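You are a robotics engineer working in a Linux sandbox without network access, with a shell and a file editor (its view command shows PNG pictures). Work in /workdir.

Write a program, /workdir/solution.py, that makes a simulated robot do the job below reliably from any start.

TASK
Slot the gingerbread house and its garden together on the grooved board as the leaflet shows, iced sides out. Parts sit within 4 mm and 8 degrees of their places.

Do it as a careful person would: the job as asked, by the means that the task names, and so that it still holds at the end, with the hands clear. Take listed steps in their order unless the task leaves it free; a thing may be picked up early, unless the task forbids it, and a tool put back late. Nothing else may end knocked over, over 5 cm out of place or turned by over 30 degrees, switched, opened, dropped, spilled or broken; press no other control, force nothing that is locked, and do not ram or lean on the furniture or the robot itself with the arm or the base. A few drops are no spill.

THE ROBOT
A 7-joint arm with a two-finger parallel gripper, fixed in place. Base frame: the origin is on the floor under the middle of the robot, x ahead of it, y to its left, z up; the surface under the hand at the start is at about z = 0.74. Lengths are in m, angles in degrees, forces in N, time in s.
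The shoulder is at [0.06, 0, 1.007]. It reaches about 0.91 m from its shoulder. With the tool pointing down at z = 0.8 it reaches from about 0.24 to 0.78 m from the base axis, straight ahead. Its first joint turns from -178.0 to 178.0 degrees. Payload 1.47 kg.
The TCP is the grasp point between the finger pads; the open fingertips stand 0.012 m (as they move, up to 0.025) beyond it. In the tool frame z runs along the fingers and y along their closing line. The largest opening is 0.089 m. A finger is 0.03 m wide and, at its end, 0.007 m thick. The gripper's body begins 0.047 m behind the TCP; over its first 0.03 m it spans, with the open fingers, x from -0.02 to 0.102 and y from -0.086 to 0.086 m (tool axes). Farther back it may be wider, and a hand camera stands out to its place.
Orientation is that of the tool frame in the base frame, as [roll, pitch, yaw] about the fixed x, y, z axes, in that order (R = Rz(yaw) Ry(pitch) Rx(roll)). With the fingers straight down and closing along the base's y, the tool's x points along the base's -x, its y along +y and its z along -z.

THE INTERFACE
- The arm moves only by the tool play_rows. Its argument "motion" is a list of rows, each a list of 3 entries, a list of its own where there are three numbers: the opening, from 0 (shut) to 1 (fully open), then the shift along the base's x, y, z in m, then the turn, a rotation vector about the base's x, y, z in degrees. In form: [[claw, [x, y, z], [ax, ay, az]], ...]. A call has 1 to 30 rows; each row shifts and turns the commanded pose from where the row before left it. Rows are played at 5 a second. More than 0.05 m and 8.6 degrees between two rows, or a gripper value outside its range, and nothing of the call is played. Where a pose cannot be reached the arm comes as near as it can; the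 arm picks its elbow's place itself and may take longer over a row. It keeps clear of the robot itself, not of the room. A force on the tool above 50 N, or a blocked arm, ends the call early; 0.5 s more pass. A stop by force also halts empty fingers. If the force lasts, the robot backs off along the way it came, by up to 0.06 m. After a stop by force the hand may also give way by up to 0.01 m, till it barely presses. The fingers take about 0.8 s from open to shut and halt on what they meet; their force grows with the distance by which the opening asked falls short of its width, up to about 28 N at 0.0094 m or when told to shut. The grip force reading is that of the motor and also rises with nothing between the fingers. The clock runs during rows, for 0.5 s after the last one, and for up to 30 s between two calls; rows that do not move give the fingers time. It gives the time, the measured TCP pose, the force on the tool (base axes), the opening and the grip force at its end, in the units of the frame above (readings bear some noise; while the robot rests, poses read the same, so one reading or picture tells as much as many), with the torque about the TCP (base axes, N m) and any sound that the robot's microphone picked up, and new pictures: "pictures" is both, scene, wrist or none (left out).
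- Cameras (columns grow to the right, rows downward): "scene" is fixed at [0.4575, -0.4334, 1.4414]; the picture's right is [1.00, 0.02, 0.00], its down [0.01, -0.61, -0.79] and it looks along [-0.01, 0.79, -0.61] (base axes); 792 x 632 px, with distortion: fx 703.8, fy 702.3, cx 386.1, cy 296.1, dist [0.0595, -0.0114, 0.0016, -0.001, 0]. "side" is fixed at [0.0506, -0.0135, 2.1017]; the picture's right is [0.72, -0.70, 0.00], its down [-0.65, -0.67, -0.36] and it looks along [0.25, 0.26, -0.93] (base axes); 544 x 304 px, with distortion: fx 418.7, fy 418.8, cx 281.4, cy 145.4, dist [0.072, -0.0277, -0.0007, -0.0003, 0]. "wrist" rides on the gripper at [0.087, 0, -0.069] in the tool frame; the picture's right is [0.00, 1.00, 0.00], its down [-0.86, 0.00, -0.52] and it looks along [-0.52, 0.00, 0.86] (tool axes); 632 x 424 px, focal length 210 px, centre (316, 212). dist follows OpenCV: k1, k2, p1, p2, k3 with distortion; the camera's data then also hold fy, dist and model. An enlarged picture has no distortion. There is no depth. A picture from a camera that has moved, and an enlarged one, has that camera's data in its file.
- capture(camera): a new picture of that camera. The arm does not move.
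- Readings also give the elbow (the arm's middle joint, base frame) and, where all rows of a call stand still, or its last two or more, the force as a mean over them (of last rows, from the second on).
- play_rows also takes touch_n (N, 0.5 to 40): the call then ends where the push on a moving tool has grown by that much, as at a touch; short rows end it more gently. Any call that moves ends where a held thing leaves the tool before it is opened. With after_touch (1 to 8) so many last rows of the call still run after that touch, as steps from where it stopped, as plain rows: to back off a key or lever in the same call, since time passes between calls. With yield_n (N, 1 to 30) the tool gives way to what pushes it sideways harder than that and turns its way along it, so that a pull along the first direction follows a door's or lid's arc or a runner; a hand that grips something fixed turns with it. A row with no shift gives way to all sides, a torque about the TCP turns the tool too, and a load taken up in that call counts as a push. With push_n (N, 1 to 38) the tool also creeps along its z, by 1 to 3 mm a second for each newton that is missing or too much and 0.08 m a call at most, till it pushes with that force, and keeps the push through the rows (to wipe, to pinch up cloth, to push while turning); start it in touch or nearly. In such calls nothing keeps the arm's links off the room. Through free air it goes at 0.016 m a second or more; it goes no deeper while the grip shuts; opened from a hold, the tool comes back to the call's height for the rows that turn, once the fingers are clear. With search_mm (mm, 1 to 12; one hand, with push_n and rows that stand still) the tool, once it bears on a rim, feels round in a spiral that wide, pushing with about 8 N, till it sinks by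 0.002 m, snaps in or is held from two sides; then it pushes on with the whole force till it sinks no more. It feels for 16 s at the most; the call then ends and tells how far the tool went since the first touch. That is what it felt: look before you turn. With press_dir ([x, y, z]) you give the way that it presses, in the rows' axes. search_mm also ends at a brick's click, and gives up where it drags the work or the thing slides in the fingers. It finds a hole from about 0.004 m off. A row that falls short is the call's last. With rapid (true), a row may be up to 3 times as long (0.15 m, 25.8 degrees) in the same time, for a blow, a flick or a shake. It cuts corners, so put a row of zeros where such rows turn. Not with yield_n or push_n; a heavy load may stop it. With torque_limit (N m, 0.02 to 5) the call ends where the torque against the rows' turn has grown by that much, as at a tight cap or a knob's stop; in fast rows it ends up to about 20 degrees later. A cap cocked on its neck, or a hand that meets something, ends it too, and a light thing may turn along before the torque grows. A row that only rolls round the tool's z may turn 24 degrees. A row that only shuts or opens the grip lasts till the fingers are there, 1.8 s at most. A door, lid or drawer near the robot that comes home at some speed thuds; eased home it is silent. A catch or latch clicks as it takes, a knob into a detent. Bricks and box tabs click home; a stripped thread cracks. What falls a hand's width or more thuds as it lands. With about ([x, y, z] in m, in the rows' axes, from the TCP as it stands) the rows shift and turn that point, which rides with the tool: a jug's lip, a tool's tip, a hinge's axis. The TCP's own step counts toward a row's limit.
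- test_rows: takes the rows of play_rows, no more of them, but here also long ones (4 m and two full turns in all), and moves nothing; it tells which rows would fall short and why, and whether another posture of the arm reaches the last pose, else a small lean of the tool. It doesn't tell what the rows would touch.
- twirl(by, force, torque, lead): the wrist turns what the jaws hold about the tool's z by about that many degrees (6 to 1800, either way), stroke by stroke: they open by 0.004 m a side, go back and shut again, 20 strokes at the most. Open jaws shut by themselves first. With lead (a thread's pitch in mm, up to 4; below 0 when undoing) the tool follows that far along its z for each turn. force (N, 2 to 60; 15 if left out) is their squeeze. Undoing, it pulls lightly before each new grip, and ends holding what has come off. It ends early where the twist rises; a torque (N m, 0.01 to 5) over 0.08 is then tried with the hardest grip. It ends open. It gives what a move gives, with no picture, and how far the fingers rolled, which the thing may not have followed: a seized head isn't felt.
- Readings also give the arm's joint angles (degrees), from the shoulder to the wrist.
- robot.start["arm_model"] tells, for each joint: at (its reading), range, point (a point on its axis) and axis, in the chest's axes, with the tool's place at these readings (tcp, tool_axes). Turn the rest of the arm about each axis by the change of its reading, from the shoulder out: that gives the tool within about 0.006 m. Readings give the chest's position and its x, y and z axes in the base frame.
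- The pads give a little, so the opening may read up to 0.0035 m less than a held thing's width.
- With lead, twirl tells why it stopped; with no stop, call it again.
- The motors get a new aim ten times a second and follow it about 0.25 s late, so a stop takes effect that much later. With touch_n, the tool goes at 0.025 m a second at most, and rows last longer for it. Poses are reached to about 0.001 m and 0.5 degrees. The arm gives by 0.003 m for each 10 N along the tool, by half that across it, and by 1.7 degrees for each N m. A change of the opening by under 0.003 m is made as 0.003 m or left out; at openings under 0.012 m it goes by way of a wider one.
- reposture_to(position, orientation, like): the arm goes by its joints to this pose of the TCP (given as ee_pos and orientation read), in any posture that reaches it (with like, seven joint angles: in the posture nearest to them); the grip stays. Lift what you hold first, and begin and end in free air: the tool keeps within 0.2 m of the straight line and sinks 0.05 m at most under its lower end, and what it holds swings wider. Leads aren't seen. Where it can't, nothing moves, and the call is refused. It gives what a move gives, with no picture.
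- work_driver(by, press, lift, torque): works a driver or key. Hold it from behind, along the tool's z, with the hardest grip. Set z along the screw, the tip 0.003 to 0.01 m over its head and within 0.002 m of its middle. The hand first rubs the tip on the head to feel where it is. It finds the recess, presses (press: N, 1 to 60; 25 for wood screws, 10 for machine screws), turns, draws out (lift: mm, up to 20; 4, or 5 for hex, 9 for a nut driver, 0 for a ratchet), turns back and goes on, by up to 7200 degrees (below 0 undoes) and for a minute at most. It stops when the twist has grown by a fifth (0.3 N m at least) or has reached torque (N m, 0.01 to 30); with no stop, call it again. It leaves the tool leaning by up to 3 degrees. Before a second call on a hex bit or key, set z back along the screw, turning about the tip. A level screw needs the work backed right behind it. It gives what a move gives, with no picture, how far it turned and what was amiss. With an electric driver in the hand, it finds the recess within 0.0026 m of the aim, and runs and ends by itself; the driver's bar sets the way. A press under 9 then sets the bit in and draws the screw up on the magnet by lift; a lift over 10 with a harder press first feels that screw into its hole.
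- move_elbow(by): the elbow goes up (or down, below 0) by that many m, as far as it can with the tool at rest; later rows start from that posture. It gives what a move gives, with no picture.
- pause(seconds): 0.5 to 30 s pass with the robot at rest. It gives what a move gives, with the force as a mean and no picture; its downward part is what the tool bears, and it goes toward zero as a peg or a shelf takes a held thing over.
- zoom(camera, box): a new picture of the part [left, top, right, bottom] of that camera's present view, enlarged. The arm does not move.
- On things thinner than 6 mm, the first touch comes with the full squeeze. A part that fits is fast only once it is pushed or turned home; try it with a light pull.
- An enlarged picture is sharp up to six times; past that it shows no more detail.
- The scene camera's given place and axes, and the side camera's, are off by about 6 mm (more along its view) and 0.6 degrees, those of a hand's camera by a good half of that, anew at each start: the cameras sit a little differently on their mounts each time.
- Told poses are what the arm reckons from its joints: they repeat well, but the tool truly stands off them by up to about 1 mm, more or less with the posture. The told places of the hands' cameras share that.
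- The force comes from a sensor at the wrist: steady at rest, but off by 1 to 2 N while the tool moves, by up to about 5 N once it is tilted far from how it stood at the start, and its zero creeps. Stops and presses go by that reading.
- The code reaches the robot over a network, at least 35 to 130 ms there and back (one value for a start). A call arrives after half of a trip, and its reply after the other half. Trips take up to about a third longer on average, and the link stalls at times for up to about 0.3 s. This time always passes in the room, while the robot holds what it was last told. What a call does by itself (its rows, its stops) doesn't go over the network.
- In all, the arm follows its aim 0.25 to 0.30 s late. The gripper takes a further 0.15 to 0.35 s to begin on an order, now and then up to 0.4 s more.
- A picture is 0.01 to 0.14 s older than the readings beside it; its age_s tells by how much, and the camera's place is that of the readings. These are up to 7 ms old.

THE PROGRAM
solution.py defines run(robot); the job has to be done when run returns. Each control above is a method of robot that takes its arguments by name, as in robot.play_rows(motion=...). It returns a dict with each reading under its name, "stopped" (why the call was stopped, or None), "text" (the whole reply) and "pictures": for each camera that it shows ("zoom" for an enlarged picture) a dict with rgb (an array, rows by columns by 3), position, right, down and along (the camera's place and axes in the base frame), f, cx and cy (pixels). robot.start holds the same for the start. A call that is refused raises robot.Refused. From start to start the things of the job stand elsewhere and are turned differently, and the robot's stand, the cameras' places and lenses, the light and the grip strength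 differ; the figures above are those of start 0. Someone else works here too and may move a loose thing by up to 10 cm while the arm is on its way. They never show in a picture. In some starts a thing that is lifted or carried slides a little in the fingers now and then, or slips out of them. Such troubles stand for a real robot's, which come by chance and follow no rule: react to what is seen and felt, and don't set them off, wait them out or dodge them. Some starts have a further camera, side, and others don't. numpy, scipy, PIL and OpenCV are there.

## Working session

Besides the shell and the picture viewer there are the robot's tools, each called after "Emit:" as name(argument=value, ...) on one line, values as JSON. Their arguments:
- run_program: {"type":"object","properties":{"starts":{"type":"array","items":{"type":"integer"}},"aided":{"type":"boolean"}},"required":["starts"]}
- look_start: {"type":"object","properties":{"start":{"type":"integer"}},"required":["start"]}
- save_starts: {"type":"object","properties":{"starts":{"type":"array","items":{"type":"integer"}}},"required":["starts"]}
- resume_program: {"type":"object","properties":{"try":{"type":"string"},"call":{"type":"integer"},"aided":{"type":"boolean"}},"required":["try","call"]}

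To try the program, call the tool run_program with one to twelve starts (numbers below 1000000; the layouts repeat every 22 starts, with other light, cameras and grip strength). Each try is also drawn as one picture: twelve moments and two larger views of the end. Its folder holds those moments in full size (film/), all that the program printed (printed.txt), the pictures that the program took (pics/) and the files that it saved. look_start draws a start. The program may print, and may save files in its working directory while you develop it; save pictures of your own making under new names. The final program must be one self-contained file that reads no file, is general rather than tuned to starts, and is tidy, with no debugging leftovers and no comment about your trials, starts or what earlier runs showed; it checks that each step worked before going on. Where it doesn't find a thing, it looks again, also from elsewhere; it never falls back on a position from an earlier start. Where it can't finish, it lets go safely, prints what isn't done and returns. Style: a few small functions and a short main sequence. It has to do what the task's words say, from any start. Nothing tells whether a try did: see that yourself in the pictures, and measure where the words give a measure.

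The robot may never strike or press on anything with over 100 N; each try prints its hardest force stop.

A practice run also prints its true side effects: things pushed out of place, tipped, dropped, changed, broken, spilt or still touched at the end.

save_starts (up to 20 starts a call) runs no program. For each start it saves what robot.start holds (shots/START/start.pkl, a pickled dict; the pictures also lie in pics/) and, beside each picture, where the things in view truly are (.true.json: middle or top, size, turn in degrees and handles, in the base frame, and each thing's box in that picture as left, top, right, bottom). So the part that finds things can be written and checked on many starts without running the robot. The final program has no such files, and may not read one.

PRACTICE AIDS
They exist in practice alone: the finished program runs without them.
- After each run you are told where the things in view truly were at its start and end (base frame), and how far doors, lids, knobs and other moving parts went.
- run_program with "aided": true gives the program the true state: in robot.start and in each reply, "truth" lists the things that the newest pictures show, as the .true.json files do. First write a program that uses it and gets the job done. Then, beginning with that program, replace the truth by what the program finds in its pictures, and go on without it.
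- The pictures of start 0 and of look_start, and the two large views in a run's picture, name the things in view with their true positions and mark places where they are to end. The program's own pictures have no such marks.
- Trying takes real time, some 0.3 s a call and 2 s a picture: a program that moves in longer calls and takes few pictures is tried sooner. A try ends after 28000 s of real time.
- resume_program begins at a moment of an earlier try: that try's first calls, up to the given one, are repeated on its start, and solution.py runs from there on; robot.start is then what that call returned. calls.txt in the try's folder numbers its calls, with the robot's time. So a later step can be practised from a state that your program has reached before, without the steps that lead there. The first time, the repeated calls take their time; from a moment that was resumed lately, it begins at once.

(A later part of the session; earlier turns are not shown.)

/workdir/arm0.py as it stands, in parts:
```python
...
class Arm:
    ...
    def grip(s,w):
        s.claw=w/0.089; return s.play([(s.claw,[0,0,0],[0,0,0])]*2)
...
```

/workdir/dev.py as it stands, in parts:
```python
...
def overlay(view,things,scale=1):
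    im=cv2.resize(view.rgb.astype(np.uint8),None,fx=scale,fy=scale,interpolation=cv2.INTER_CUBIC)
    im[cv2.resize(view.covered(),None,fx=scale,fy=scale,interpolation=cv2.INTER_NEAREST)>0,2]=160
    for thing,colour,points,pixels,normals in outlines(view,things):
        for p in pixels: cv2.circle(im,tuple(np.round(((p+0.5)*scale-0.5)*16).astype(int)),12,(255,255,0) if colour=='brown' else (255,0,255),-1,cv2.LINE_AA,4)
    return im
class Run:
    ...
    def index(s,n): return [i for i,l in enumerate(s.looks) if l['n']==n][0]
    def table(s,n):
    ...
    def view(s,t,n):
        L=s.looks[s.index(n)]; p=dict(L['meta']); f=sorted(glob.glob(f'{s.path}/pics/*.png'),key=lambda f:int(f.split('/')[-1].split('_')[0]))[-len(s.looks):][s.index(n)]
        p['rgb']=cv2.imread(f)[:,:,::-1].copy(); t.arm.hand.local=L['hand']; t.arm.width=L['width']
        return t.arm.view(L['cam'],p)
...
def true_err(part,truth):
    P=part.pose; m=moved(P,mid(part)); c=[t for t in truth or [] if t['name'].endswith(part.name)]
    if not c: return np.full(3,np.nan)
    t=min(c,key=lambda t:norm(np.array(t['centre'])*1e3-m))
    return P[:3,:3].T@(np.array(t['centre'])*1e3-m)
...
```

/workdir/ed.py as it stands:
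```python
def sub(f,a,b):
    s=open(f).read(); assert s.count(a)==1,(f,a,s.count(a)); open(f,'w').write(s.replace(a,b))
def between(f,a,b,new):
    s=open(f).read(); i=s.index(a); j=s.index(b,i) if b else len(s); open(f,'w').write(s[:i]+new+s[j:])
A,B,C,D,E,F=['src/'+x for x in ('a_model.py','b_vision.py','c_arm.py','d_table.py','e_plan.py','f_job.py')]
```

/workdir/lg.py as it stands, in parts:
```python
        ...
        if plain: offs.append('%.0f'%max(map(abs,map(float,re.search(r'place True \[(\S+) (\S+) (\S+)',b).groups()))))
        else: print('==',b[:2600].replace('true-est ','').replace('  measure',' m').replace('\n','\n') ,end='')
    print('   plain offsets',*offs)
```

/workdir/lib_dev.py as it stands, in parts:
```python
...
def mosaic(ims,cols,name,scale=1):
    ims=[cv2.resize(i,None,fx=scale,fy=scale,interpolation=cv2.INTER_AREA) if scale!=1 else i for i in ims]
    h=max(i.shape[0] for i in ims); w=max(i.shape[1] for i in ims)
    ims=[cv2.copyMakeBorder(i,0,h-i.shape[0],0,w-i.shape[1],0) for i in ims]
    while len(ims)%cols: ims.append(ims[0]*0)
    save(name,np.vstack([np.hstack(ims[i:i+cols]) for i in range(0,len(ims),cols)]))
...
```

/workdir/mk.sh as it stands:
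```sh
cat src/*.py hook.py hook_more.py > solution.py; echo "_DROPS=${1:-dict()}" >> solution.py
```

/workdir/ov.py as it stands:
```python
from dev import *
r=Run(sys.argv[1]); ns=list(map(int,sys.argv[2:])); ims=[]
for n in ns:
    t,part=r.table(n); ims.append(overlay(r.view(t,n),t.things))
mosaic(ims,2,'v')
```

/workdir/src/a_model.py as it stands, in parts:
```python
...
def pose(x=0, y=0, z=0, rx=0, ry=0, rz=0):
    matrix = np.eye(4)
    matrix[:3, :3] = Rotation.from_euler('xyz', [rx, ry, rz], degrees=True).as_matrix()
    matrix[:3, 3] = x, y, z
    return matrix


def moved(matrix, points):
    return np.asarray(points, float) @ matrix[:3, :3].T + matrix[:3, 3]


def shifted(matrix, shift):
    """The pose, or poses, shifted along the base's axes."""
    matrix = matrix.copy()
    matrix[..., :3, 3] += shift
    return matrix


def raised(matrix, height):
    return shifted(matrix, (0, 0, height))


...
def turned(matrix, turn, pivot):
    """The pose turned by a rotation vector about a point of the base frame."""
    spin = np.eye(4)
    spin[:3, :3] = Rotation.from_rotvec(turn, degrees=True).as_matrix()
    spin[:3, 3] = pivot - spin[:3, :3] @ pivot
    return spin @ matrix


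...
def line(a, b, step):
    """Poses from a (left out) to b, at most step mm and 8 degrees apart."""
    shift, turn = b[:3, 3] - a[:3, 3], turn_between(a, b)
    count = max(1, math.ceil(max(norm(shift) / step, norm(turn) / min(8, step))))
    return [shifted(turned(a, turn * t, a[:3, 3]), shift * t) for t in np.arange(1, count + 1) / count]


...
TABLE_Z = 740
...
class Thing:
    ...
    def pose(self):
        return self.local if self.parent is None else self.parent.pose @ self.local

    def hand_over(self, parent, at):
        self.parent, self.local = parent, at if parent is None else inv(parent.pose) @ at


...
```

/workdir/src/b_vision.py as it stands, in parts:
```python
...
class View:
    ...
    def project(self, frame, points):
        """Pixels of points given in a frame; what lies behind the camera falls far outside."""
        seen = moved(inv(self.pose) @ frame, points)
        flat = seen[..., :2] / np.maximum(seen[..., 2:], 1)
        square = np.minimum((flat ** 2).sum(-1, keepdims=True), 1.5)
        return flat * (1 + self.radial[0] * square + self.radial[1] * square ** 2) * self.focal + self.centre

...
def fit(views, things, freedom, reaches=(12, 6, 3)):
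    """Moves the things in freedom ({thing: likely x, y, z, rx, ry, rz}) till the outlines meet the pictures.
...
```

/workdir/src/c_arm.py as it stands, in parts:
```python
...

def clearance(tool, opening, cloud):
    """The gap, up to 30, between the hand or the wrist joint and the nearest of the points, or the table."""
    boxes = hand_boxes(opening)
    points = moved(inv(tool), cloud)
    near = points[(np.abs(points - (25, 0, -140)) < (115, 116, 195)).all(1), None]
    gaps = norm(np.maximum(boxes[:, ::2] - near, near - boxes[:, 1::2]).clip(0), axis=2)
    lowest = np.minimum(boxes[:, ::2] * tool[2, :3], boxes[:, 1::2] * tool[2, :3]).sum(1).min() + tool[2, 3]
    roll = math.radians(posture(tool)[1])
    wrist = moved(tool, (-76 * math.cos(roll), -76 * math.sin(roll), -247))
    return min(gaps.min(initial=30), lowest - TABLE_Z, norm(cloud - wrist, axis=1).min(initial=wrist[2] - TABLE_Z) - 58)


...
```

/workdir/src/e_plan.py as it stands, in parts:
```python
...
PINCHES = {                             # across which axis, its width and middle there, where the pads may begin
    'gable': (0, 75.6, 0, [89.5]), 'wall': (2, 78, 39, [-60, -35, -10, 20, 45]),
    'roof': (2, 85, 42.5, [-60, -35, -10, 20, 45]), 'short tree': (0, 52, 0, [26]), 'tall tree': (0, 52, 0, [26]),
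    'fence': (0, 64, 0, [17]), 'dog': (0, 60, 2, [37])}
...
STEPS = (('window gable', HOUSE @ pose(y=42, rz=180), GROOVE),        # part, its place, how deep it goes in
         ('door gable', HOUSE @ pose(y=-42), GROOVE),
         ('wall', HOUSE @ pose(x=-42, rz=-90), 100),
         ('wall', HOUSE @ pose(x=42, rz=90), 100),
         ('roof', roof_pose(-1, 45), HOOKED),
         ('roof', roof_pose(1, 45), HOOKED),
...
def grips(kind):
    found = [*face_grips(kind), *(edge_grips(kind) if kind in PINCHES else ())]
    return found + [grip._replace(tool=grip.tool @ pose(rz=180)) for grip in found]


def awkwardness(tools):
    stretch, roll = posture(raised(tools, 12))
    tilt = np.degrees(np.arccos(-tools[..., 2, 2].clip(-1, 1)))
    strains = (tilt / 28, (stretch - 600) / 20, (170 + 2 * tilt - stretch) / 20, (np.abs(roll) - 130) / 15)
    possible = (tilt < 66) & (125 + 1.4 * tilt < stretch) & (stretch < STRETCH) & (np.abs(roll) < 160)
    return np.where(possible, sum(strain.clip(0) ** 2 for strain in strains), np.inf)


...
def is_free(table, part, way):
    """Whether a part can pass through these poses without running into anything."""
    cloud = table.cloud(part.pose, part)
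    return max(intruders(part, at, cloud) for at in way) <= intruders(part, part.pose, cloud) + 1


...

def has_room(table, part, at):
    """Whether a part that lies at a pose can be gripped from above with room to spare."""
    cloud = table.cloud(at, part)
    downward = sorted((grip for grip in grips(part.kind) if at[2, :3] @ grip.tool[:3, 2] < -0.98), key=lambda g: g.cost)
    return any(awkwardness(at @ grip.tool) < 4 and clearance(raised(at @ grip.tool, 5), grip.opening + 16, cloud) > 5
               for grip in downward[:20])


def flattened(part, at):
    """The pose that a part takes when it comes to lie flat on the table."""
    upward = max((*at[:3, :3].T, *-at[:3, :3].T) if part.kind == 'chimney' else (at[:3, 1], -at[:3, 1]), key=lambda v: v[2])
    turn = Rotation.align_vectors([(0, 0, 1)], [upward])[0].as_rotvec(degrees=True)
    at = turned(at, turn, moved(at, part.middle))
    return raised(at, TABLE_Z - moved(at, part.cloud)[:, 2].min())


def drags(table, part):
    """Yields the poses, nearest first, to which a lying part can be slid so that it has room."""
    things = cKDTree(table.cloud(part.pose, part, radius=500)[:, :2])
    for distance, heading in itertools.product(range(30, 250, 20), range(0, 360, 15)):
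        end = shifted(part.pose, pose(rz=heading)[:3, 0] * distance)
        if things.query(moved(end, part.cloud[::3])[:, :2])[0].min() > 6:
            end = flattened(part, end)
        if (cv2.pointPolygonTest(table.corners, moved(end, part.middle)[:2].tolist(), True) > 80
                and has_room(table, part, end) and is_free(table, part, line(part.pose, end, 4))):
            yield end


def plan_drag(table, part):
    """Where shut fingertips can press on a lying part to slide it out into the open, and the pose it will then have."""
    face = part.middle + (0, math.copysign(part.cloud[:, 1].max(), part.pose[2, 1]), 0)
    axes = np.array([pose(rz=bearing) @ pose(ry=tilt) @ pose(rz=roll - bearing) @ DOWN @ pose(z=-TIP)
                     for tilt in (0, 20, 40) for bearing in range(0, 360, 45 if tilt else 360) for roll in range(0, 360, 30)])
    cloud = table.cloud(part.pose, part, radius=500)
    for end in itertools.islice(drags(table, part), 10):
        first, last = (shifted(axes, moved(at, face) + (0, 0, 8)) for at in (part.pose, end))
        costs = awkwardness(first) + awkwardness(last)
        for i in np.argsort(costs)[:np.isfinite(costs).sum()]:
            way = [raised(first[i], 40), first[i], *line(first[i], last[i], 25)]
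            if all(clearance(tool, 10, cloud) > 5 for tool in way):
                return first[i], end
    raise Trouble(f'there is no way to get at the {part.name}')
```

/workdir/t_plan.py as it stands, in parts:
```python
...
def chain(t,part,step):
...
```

View /workdir/pics/v.png

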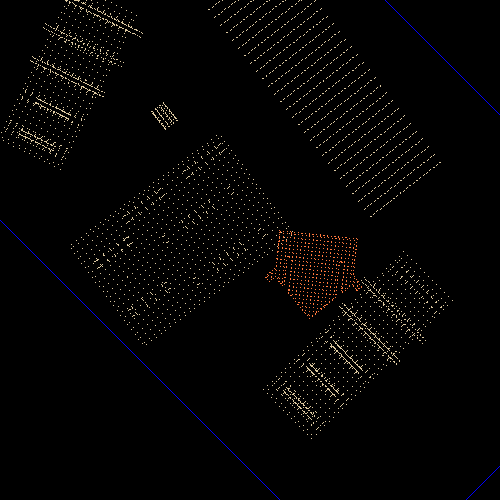

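```bash
cd /workdir && python3 - <<'E'
from ed import *
between(E,"def has_room(","def flattened(",'''def room(table, part, at):
    """The gap, up to 12, that the hand can keep when it grips a part that lies at a pose."""
    cloud = table.cloud(at, part)
    tools = at @ np.array([grip.tool for grip in grips(part.kind)])
    costs = awkwardness(tools) + [grip.cost + 99 * (part.kind in PINCHES and not grip.edgewise) for grip in grips(part.kind)]
    return max([min(12, clearance(raised(tools[i], 5), grips(part.kind)[i].opening, cloud, TABLE_Z - 10)) - costs[i] / 4
                for i in np.argsort(costs)[:48:3]])


''')
between(E,"def drags(","def plan_drag(",'''def drags(table, part):
    """The poses to which a lying part can be slid in a straight line, those with the most room first."""
    things = cKDTree(table.cloud(part.pose, part, radius=500)[:, :2])
    found = []
    for heading in range(0, 360, 10):
        at = part.pose
        for distance in range(20, 250, 20):
            before, at = at, shifted(at, pose(rz=heading)[:3, 0] * 20)
            if things.query(moved(at, part.cloud[::3])[:, :2])[0].min() > 5:
                at = flattened(part, at)
            if (cv2.pointPolygonTest(table.corners, moved(at, part.middle)[:2].tolist(), True) < 80
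                    or not is_free(table, part, line(before, at, 4))):
                break
            found.append((distance / 50 - room(table, part, at), at))
    return [at for _, at in sorted(found, key=lambda option: option[0])]


''')
sub(E,"for end in itertools.islice(drags(table, part), 10):","for end in drags(table, part)[:10]:")
sub(C,"def clearance(tool, opening, cloud):","def clearance(tool, opening, cloud, floor=TABLE_Z):")
sub(C,"lowest - TABLE_Z, norm","lowest - floor, norm")
E
cat > t_v.py <<'E'
from t_plan import *
r=Run('023_start0'); t,part=r.table(43); t.arm.can_go=lambda *a:True
part.hand_over(None,pose(609.7,324.1,750.4)@turned(np.eye(4),(93.3,-2.7,-6.8),np.zeros(3))); t0=time.time()
for e in drags(t,part)[:5]: print(np.round((e-part.pose)[:3,3]),room(t,part,e))
print(time.time()-t0,chain(t,part,STEPS[0]),time.time()-t0)
E
python3 t_v.py
```

```text
[-61. -51.   0.] 1.769881916701907
[-77. -64.   0.] 1.769881916701907
[-92. -77.   0.] 1.825060003552709
[-107.  -90.    0.] 1.9083677942504345
[-123. -103.    0.] 1.9966130530455928
2.9155988693237305 ['drag0/79', 'E43>home50'] 6.410252094268799
```

```bash
cd /workdir && sh mk.sh '{0:.45,2:.45,4:.4,6:.4,7:.4,8:.4,9:.4,11:.4}'
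```

```text
(no output)
```

Emit:
run_program(starts=[0], aided=true)

```text
start 0: the program ran to its end; ended at 1016 s after 558 calls; force stops 0; side effects: none; picture: runs/025_start0/film.png
truly, at the start (base frame, m): grooved board middle [0.391, 0.315, 0.749], turned -143.0 degrees; gingerbread fence middle [0.159, 0.476, 0.767], turned -26.0 degrees; gingerbread dog middle [0.185, 0.526, 0.778], turned -26.0 degrees; gingerbread wall middle [0.209, 0.577, 0.787], turned -26.0 degrees; gingerbread roof middle [0.234, 0.628, 0.79], turned -26.0 degrees; gingerbread door gable middle [0.259, 0.678, 0.815], turned -26.0 degrees; gingerbread fence middle [0.578, 0.054, 0.767], turned -45.0 degrees; gingerbread short tree middle [0.616, 0.091, 0.781], turned -45.0 degrees; gingerbread tall tree middle [0.654, 0.128, 0.797], turned -45.0 degrees; gingerbread wall middle [0.692, 0.165, 0.787], turned -45.0 degrees; gingerbread roof middle [0.73, 0.202, 0.79], turned -45.0 degrees; gingerbread window gable middle [0.767, 0.24, 0.815], turned -45.0 degrees; gingerbread chimney middle [0.364, 0.514, 0.762], turned -51.0 degrees; cooling rack middle [0.673, 0.147, 0.75], turned -45.0 degrees
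truly, at the end (base frame, m): grooved board middle [0.391, 0.315, 0.749], turned -143.0 degrees; gingerbread fence middle [0.159, 0.476, 0.767], turned -26.0 degrees; gingerbread dog middle [0.185, 0.526, 0.778], turned -26.0 degrees; gingerbread wall middle [0.209, 0.577, 0.787], turned -26.0 degrees; gingerbread roof middle [0.234, 0.628, 0.79], turned -26.0 degrees; gingerbread door gable middle [0.259, 0.678, 0.815], turned -26.0 degrees; gingerbread fence middle [0.579, 0.053, 0.767], turned -45.0 degrees; gingerbread short tree middle [0.617, 0.091, 0.781], turned -45.0 degrees; gingerbread tall tree middle [0.654, 0.128, 0.797], turned -45.0 degrees; gingerbread wall middle [0.692, 0.165, 0.787], turned -45.0 degrees; gingerbread roof middle [0.735, 0.207, 0.79], turned -45.0 degrees; gingerbread window gable middle [0.441, 0.128, 0.743], turned -82.0 degrees; gingerbread chimney middle [0.364, 0.514, 0.762], turned -51.0 degrees; cooling rack middle [0.673, 0.146, 0.75], turned -45.0 degrees
Looking for the window gable: let fall.
Looking for the window gable: it could not be gripped.
Looking for the window gable: it could not be gripped.
Looking for the window gable: it could not be gripped.
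Looking for the window gable: it could not be gripped.
Looking for the window gable: it could not be gripped.
Looking for the window gable: it could not be gripped.
Looking for the window gable: it could not be gripped.
Stopped: the window gable would not stay at its place. Not in place: window gable, door gable, wall, wall, roof, roof, chimney, short tree, tall tree, fence, fence, dog.
```

```bash
cd /workdir; grep -v "review" runs/025_start0/dev.log | sed 's/true-est //; s/window gable/wg/' | cut -c1-140 | head -70
```

```text
survey n=16 board [390.7 315.5 750.2 0.0 -0.1 -143.2]
== wg n=16
  plan F30 > board 30 depth 12
  measure n=20 wg 0.81 [-0.2 -0.0 -0.5] yaw 1 tilt 0
  held n=23 w 6.1/7.0
  LET FALL at [572 270 967]
  identify n=43 wg True 0.81 [545 198 746] [595 198 749] normal [-0.05 0.04 1.00] [0.4 0.4 -0.1] yaw -0 tilt 93
  identify n=59 roof True 0.93 [735 208 790] [739 212 832] normal [0.70 0.69 -0.16] [-0.1 -0.5 0.1] yaw -179 tilt 10
  plan E43 > board 50 depth 12
  measure n=62 wg 0.80 [0.5 0.5 -0.6] yaw -0 tilt 93
  reach n=65 True [1.9 -0.1 -0.6]
  identify n=85 wg True 0.52 [530 196 744] [598 199 745] normal [-0.03 0.08 1.00] [1.2 2.3 0.4] yaw 0 tilt 93
  no plan
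  drag tilt 0 [-20 -3 0]
  identify n=105 wg True 0.51 [513 192 741] [580 196 739] normal [0.02 0.04 1.00] [1.1 2.4 0.7] yaw -0 tilt 90
  in place False [-20.7 -104.1 -77.3 46.8 -92.9 -93.1]
  plan E19 > board 65 depth 12
  measure n=108 wg 0.70 [1.0 3.0 0.4] yaw -0 tilt 90
  reach n=111 False [2.1 -1.4 -4.5]
  identify n=129 wg True 0.45 [513 192 740] [580 195 739] normal [0.02 0.03 1.00] [0.8 2.5 1.1] yaw -0 tilt 90
  plan E29 > board 60 depth 12
  measure n=132 wg 0.84 [0.9 2.9 0.7] yaw -0 tilt 90
  reach n=135 False [3.1 -1.3 -2.7]
  identify n=153 wg True 0.49 [513 193 741] [581 196 739] normal [0.02 0.03 1.00] [1.3 2.8 1.2] yaw -0 tilt 90
  plan E19 > board 65 depth 12
  measure n=157 wg 0.47 [1.0 2.0 1.8] yaw -0 tilt 90
  reach n=160 False [-1.0 0.9 -3.1]
  identify n=178 wg True 0.49 [513 193 741] [581 195 739] normal [0.02 0.03 1.00] [0.9 2.8 1.2] yaw -0 tilt 90
  no plan
  drag tilt 0 [-10 -17 0]
  identify n=198 wg True 0.49 [502 180 741] [569 189 739] normal [0.02 0.02 1.00] [0.3 2.7 1.6] yaw 0 tilt 90
  in place False [-36.9 -108.9 -77.6 51.4 -88.8 -90.2]
  plan E29 > board 60 depth 12
  measure n=201 wg 0.88 [0.4 3.0 1.1] yaw 0 tilt 90
  reach n=204 False [1.2 0.7 -4.6]
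  identify n=222 wg True 0.49 [502 179 741] [569 189 738] normal [0.03 0.01 1.00] [0.4 2.5 1.6] yaw 0 tilt 90
  plan E38 > board 50 depth 12
  measure n=225 wg 0.89 [0.5 2.5 1.5] yaw 0 tilt 90
  reach n=228 True [0.8 1.4 -2.8]
  identify n=248 wg False 0.43 [505 181 740] [569 189 738] normal [0.03 0.01 1.00] [-0.1 2.6 -1.6] yaw -1 tilt 90
  identify n=256 wg False 0.43 [514 180 746] [569 189 738] normal [0.03 0.01 1.00] [-0.1 2.6 -1.6] yaw -1 tilt 90
  identify n=264 wg False 0.43 [592 114 746] [569 189 738] normal [0.03 0.01 1.00] [-0.1 2.6 -1.6] yaw -1 tilt 90
  identify n=272 wg False 0.21 [580 258 866] [569 189 738] normal [0.03 0.01 1.00] [-0.1 2.6 -1.6] yaw -1 tilt 90
  identify n=288 wg False 0.42 [504 178 743] [569 189 738] normal [0.03 0.01 1.00] [-0.1 2.6 -1.6] yaw -1 tilt 90
  identify n=296 wg False 0.42 [517 184 746] [569 189 738] normal [0.03 0.01 1.00] [-0.1 2.6 -1.6] yaw -1 tilt 90
  identify n=304 wg False 0.44 [589 112 758] [569 189 738] normal [0.03 0.01 1.00] [-0.1 2.6 -1.6] yaw -1 tilt 90
  identify n=312 wg True 0.56 [421 154 914] [572 190 736] normal [0.08 0.07 0.99] [1.1 1.4 1.3] yaw -1 tilt 90
  plan E45 > board 40 depth 12
  measure n=315 wg 0.58 [1.0 1.8 1.2] yaw -1 tilt 90
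  reach n=318 False [2.1 1.5 -3.2]
  identify n=336 wg False 0.42 [504 181 739] [572 190 736] normal [0.07 0.07 1.00] [1.0 1.8 1.2] yaw -1 tilt 90
  identify n=344 wg False 0.42 [511 181 746] [572 190 736] normal [0.07 0.07 1.00] [1.0 1.8 1.2] yaw -1 tilt 90
  identify n=352 wg False 0.42 [589 115 758] [572 190 736] normal [0.07 0.07 1.00] [1.0 1.8 1.2] yaw -1 tilt 90
  identify n=360 wg False 0.26 [577 259 878] [572 190 736] normal [0.07 0.07 1.00] [1.0 1.8 1.2] yaw -1 tilt 90
  identify n=376 wg False 0.42 [504 178 743] [572 190 736] normal [0.07 0.07 1.00] [1.0 1.8 1.2] yaw -1 tilt 90
  identify n=384 wg False 0.42 [517 184 746] [572 190 736] normal [0.07 0.07 1.00] [1.0 1.8 1.2] yaw -1 tilt 90
  identify n=392 wg True 0.45 [589 112 758] [569 192 746] normal [-0.01 -0.05 1.00] [3.0 -1.8 -1.1] yaw -1 tilt 90
  plan E36 > board 55 depth 12
  measure n=396 wg 0.42 [3.0 -1.8 -1.1] yaw -1 tilt 90
  identify n=413 wg False 0.41 [504 181 739] [569 192 746] normal [-0.01 -0.05 1.00] [3.0 -1.8 -1.1] yaw -1 tilt 90
  identify n=421 wg False 0.44 [514 177 746] [569 192 746] normal [-0.01 -0.05 1.00] [3.0 -1.8 -1.1] yaw -1 tilt 90
  identify n=429 wg True 0.60 [562 267 890] [571 187 742] normal [-0.01 -0.08 1.00] [-1.7 2.1 -0.4] yaw -0 tilt 90
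  no plan
  drag tilt 0 [-17 -10 1]
  identify n=449 wg False 0.42 [486 170 740] [553 177 744] normal [-0.00 -0.00 1.00] [-1.7 -0.5 1.3] yaw -0 tilt 90
  identify n=457 wg False 0.43 [505 174 746] [553 177 744] normal [-0.00 -0.00 1.00] [-1.7 -0.5 1.3] yaw -0 tilt 90
  identify n=465 wg False 0.35 [409 144 914] [553 177 744] normal [-0.00 -0.00 1.00] [-1.7 -0.5 1.3] yaw -0 tilt 90
  identify n=473 wg True 0.49 [571 96 830] [552 179 744] normal [-0.04 0.10 0.99] [1.4 1.3 -0.1] yaw 1 tilt 90
  in place False [-56.0 -104.9 -76.3 47.7 -93.9 -85.9]
  no plan
```

```bash
cd /workdir && python3 ov.py 025_start0 123 125 127 129
```

```text
(no output)
```

View /workdir/pics/v.png

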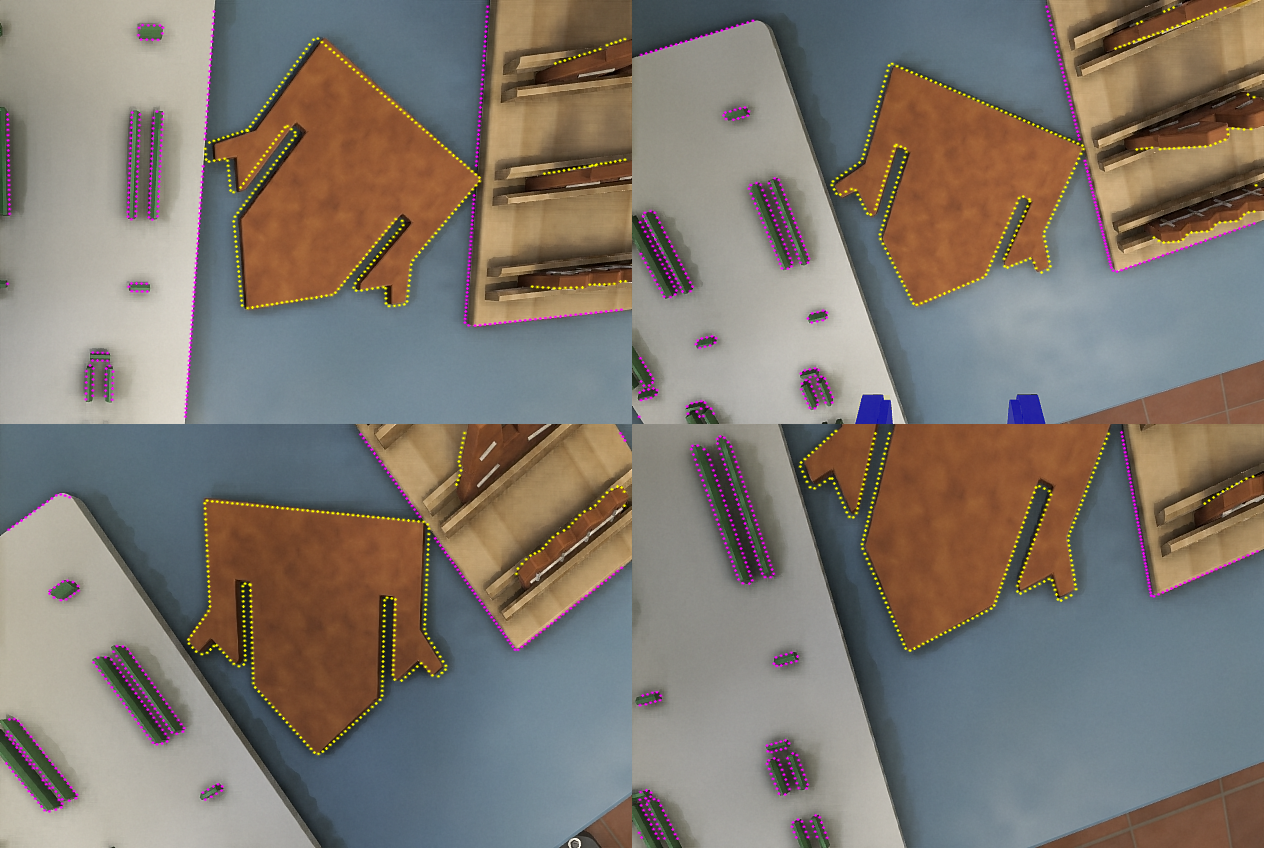

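```bash
cd /workdir && cat > t_v.py <<'E'
from dev import *
r=Run('025_start0'); t,part=r.table(129); ns=(123,125,127,129); views=[r.view(t,n) for n in ns]; truth=r.looks[r.index(129)]['truth']
P=flattened(part,part.pose); part.hand_over(None,P); e=true_err(part,truth); part.local=P@pose(*e); print(e,[x for x in truth if 'window' in x['name']][0])
print(fit(views,t.things,{part:(0.7,0.01,0.7,0.01,1,0.01)},(3,3))[part],true_err(part,truth))
ims=[]
for v in views[0],views[2]:
    c=v.project(part.pose,part.middle).astype(int); sl=np.s_[max(0,2*c[1]-300):2*c[1]+300,max(0,2*c[0]-320):2*c[0]+320]
    ims.append(overlay(v,t.things,2)[sl]); m=cv2.resize(np.uint8(v.maps['brown']*255),None,fx=2,fy=2); ims.append(np.dstack([m]*3)[sl])
mosaic([cv2.resize(i,(640,600)) for i in ims],2,'v')
E
python3 t_v.py
```

```text
[ 0.93465185 -0.5         0.33669899] {'name': 'gingerbread window gable', 'centre': [0.512, 0.192, 0.743], 'size': [0.154, 0.007, 0.135], 'yaw': -88.0, 'tilt': 90, 'foot_top_z': [0.74, 0.747]}
0.2898395721925134 [-0.14157316  0.00661175 -0.19444071]
```

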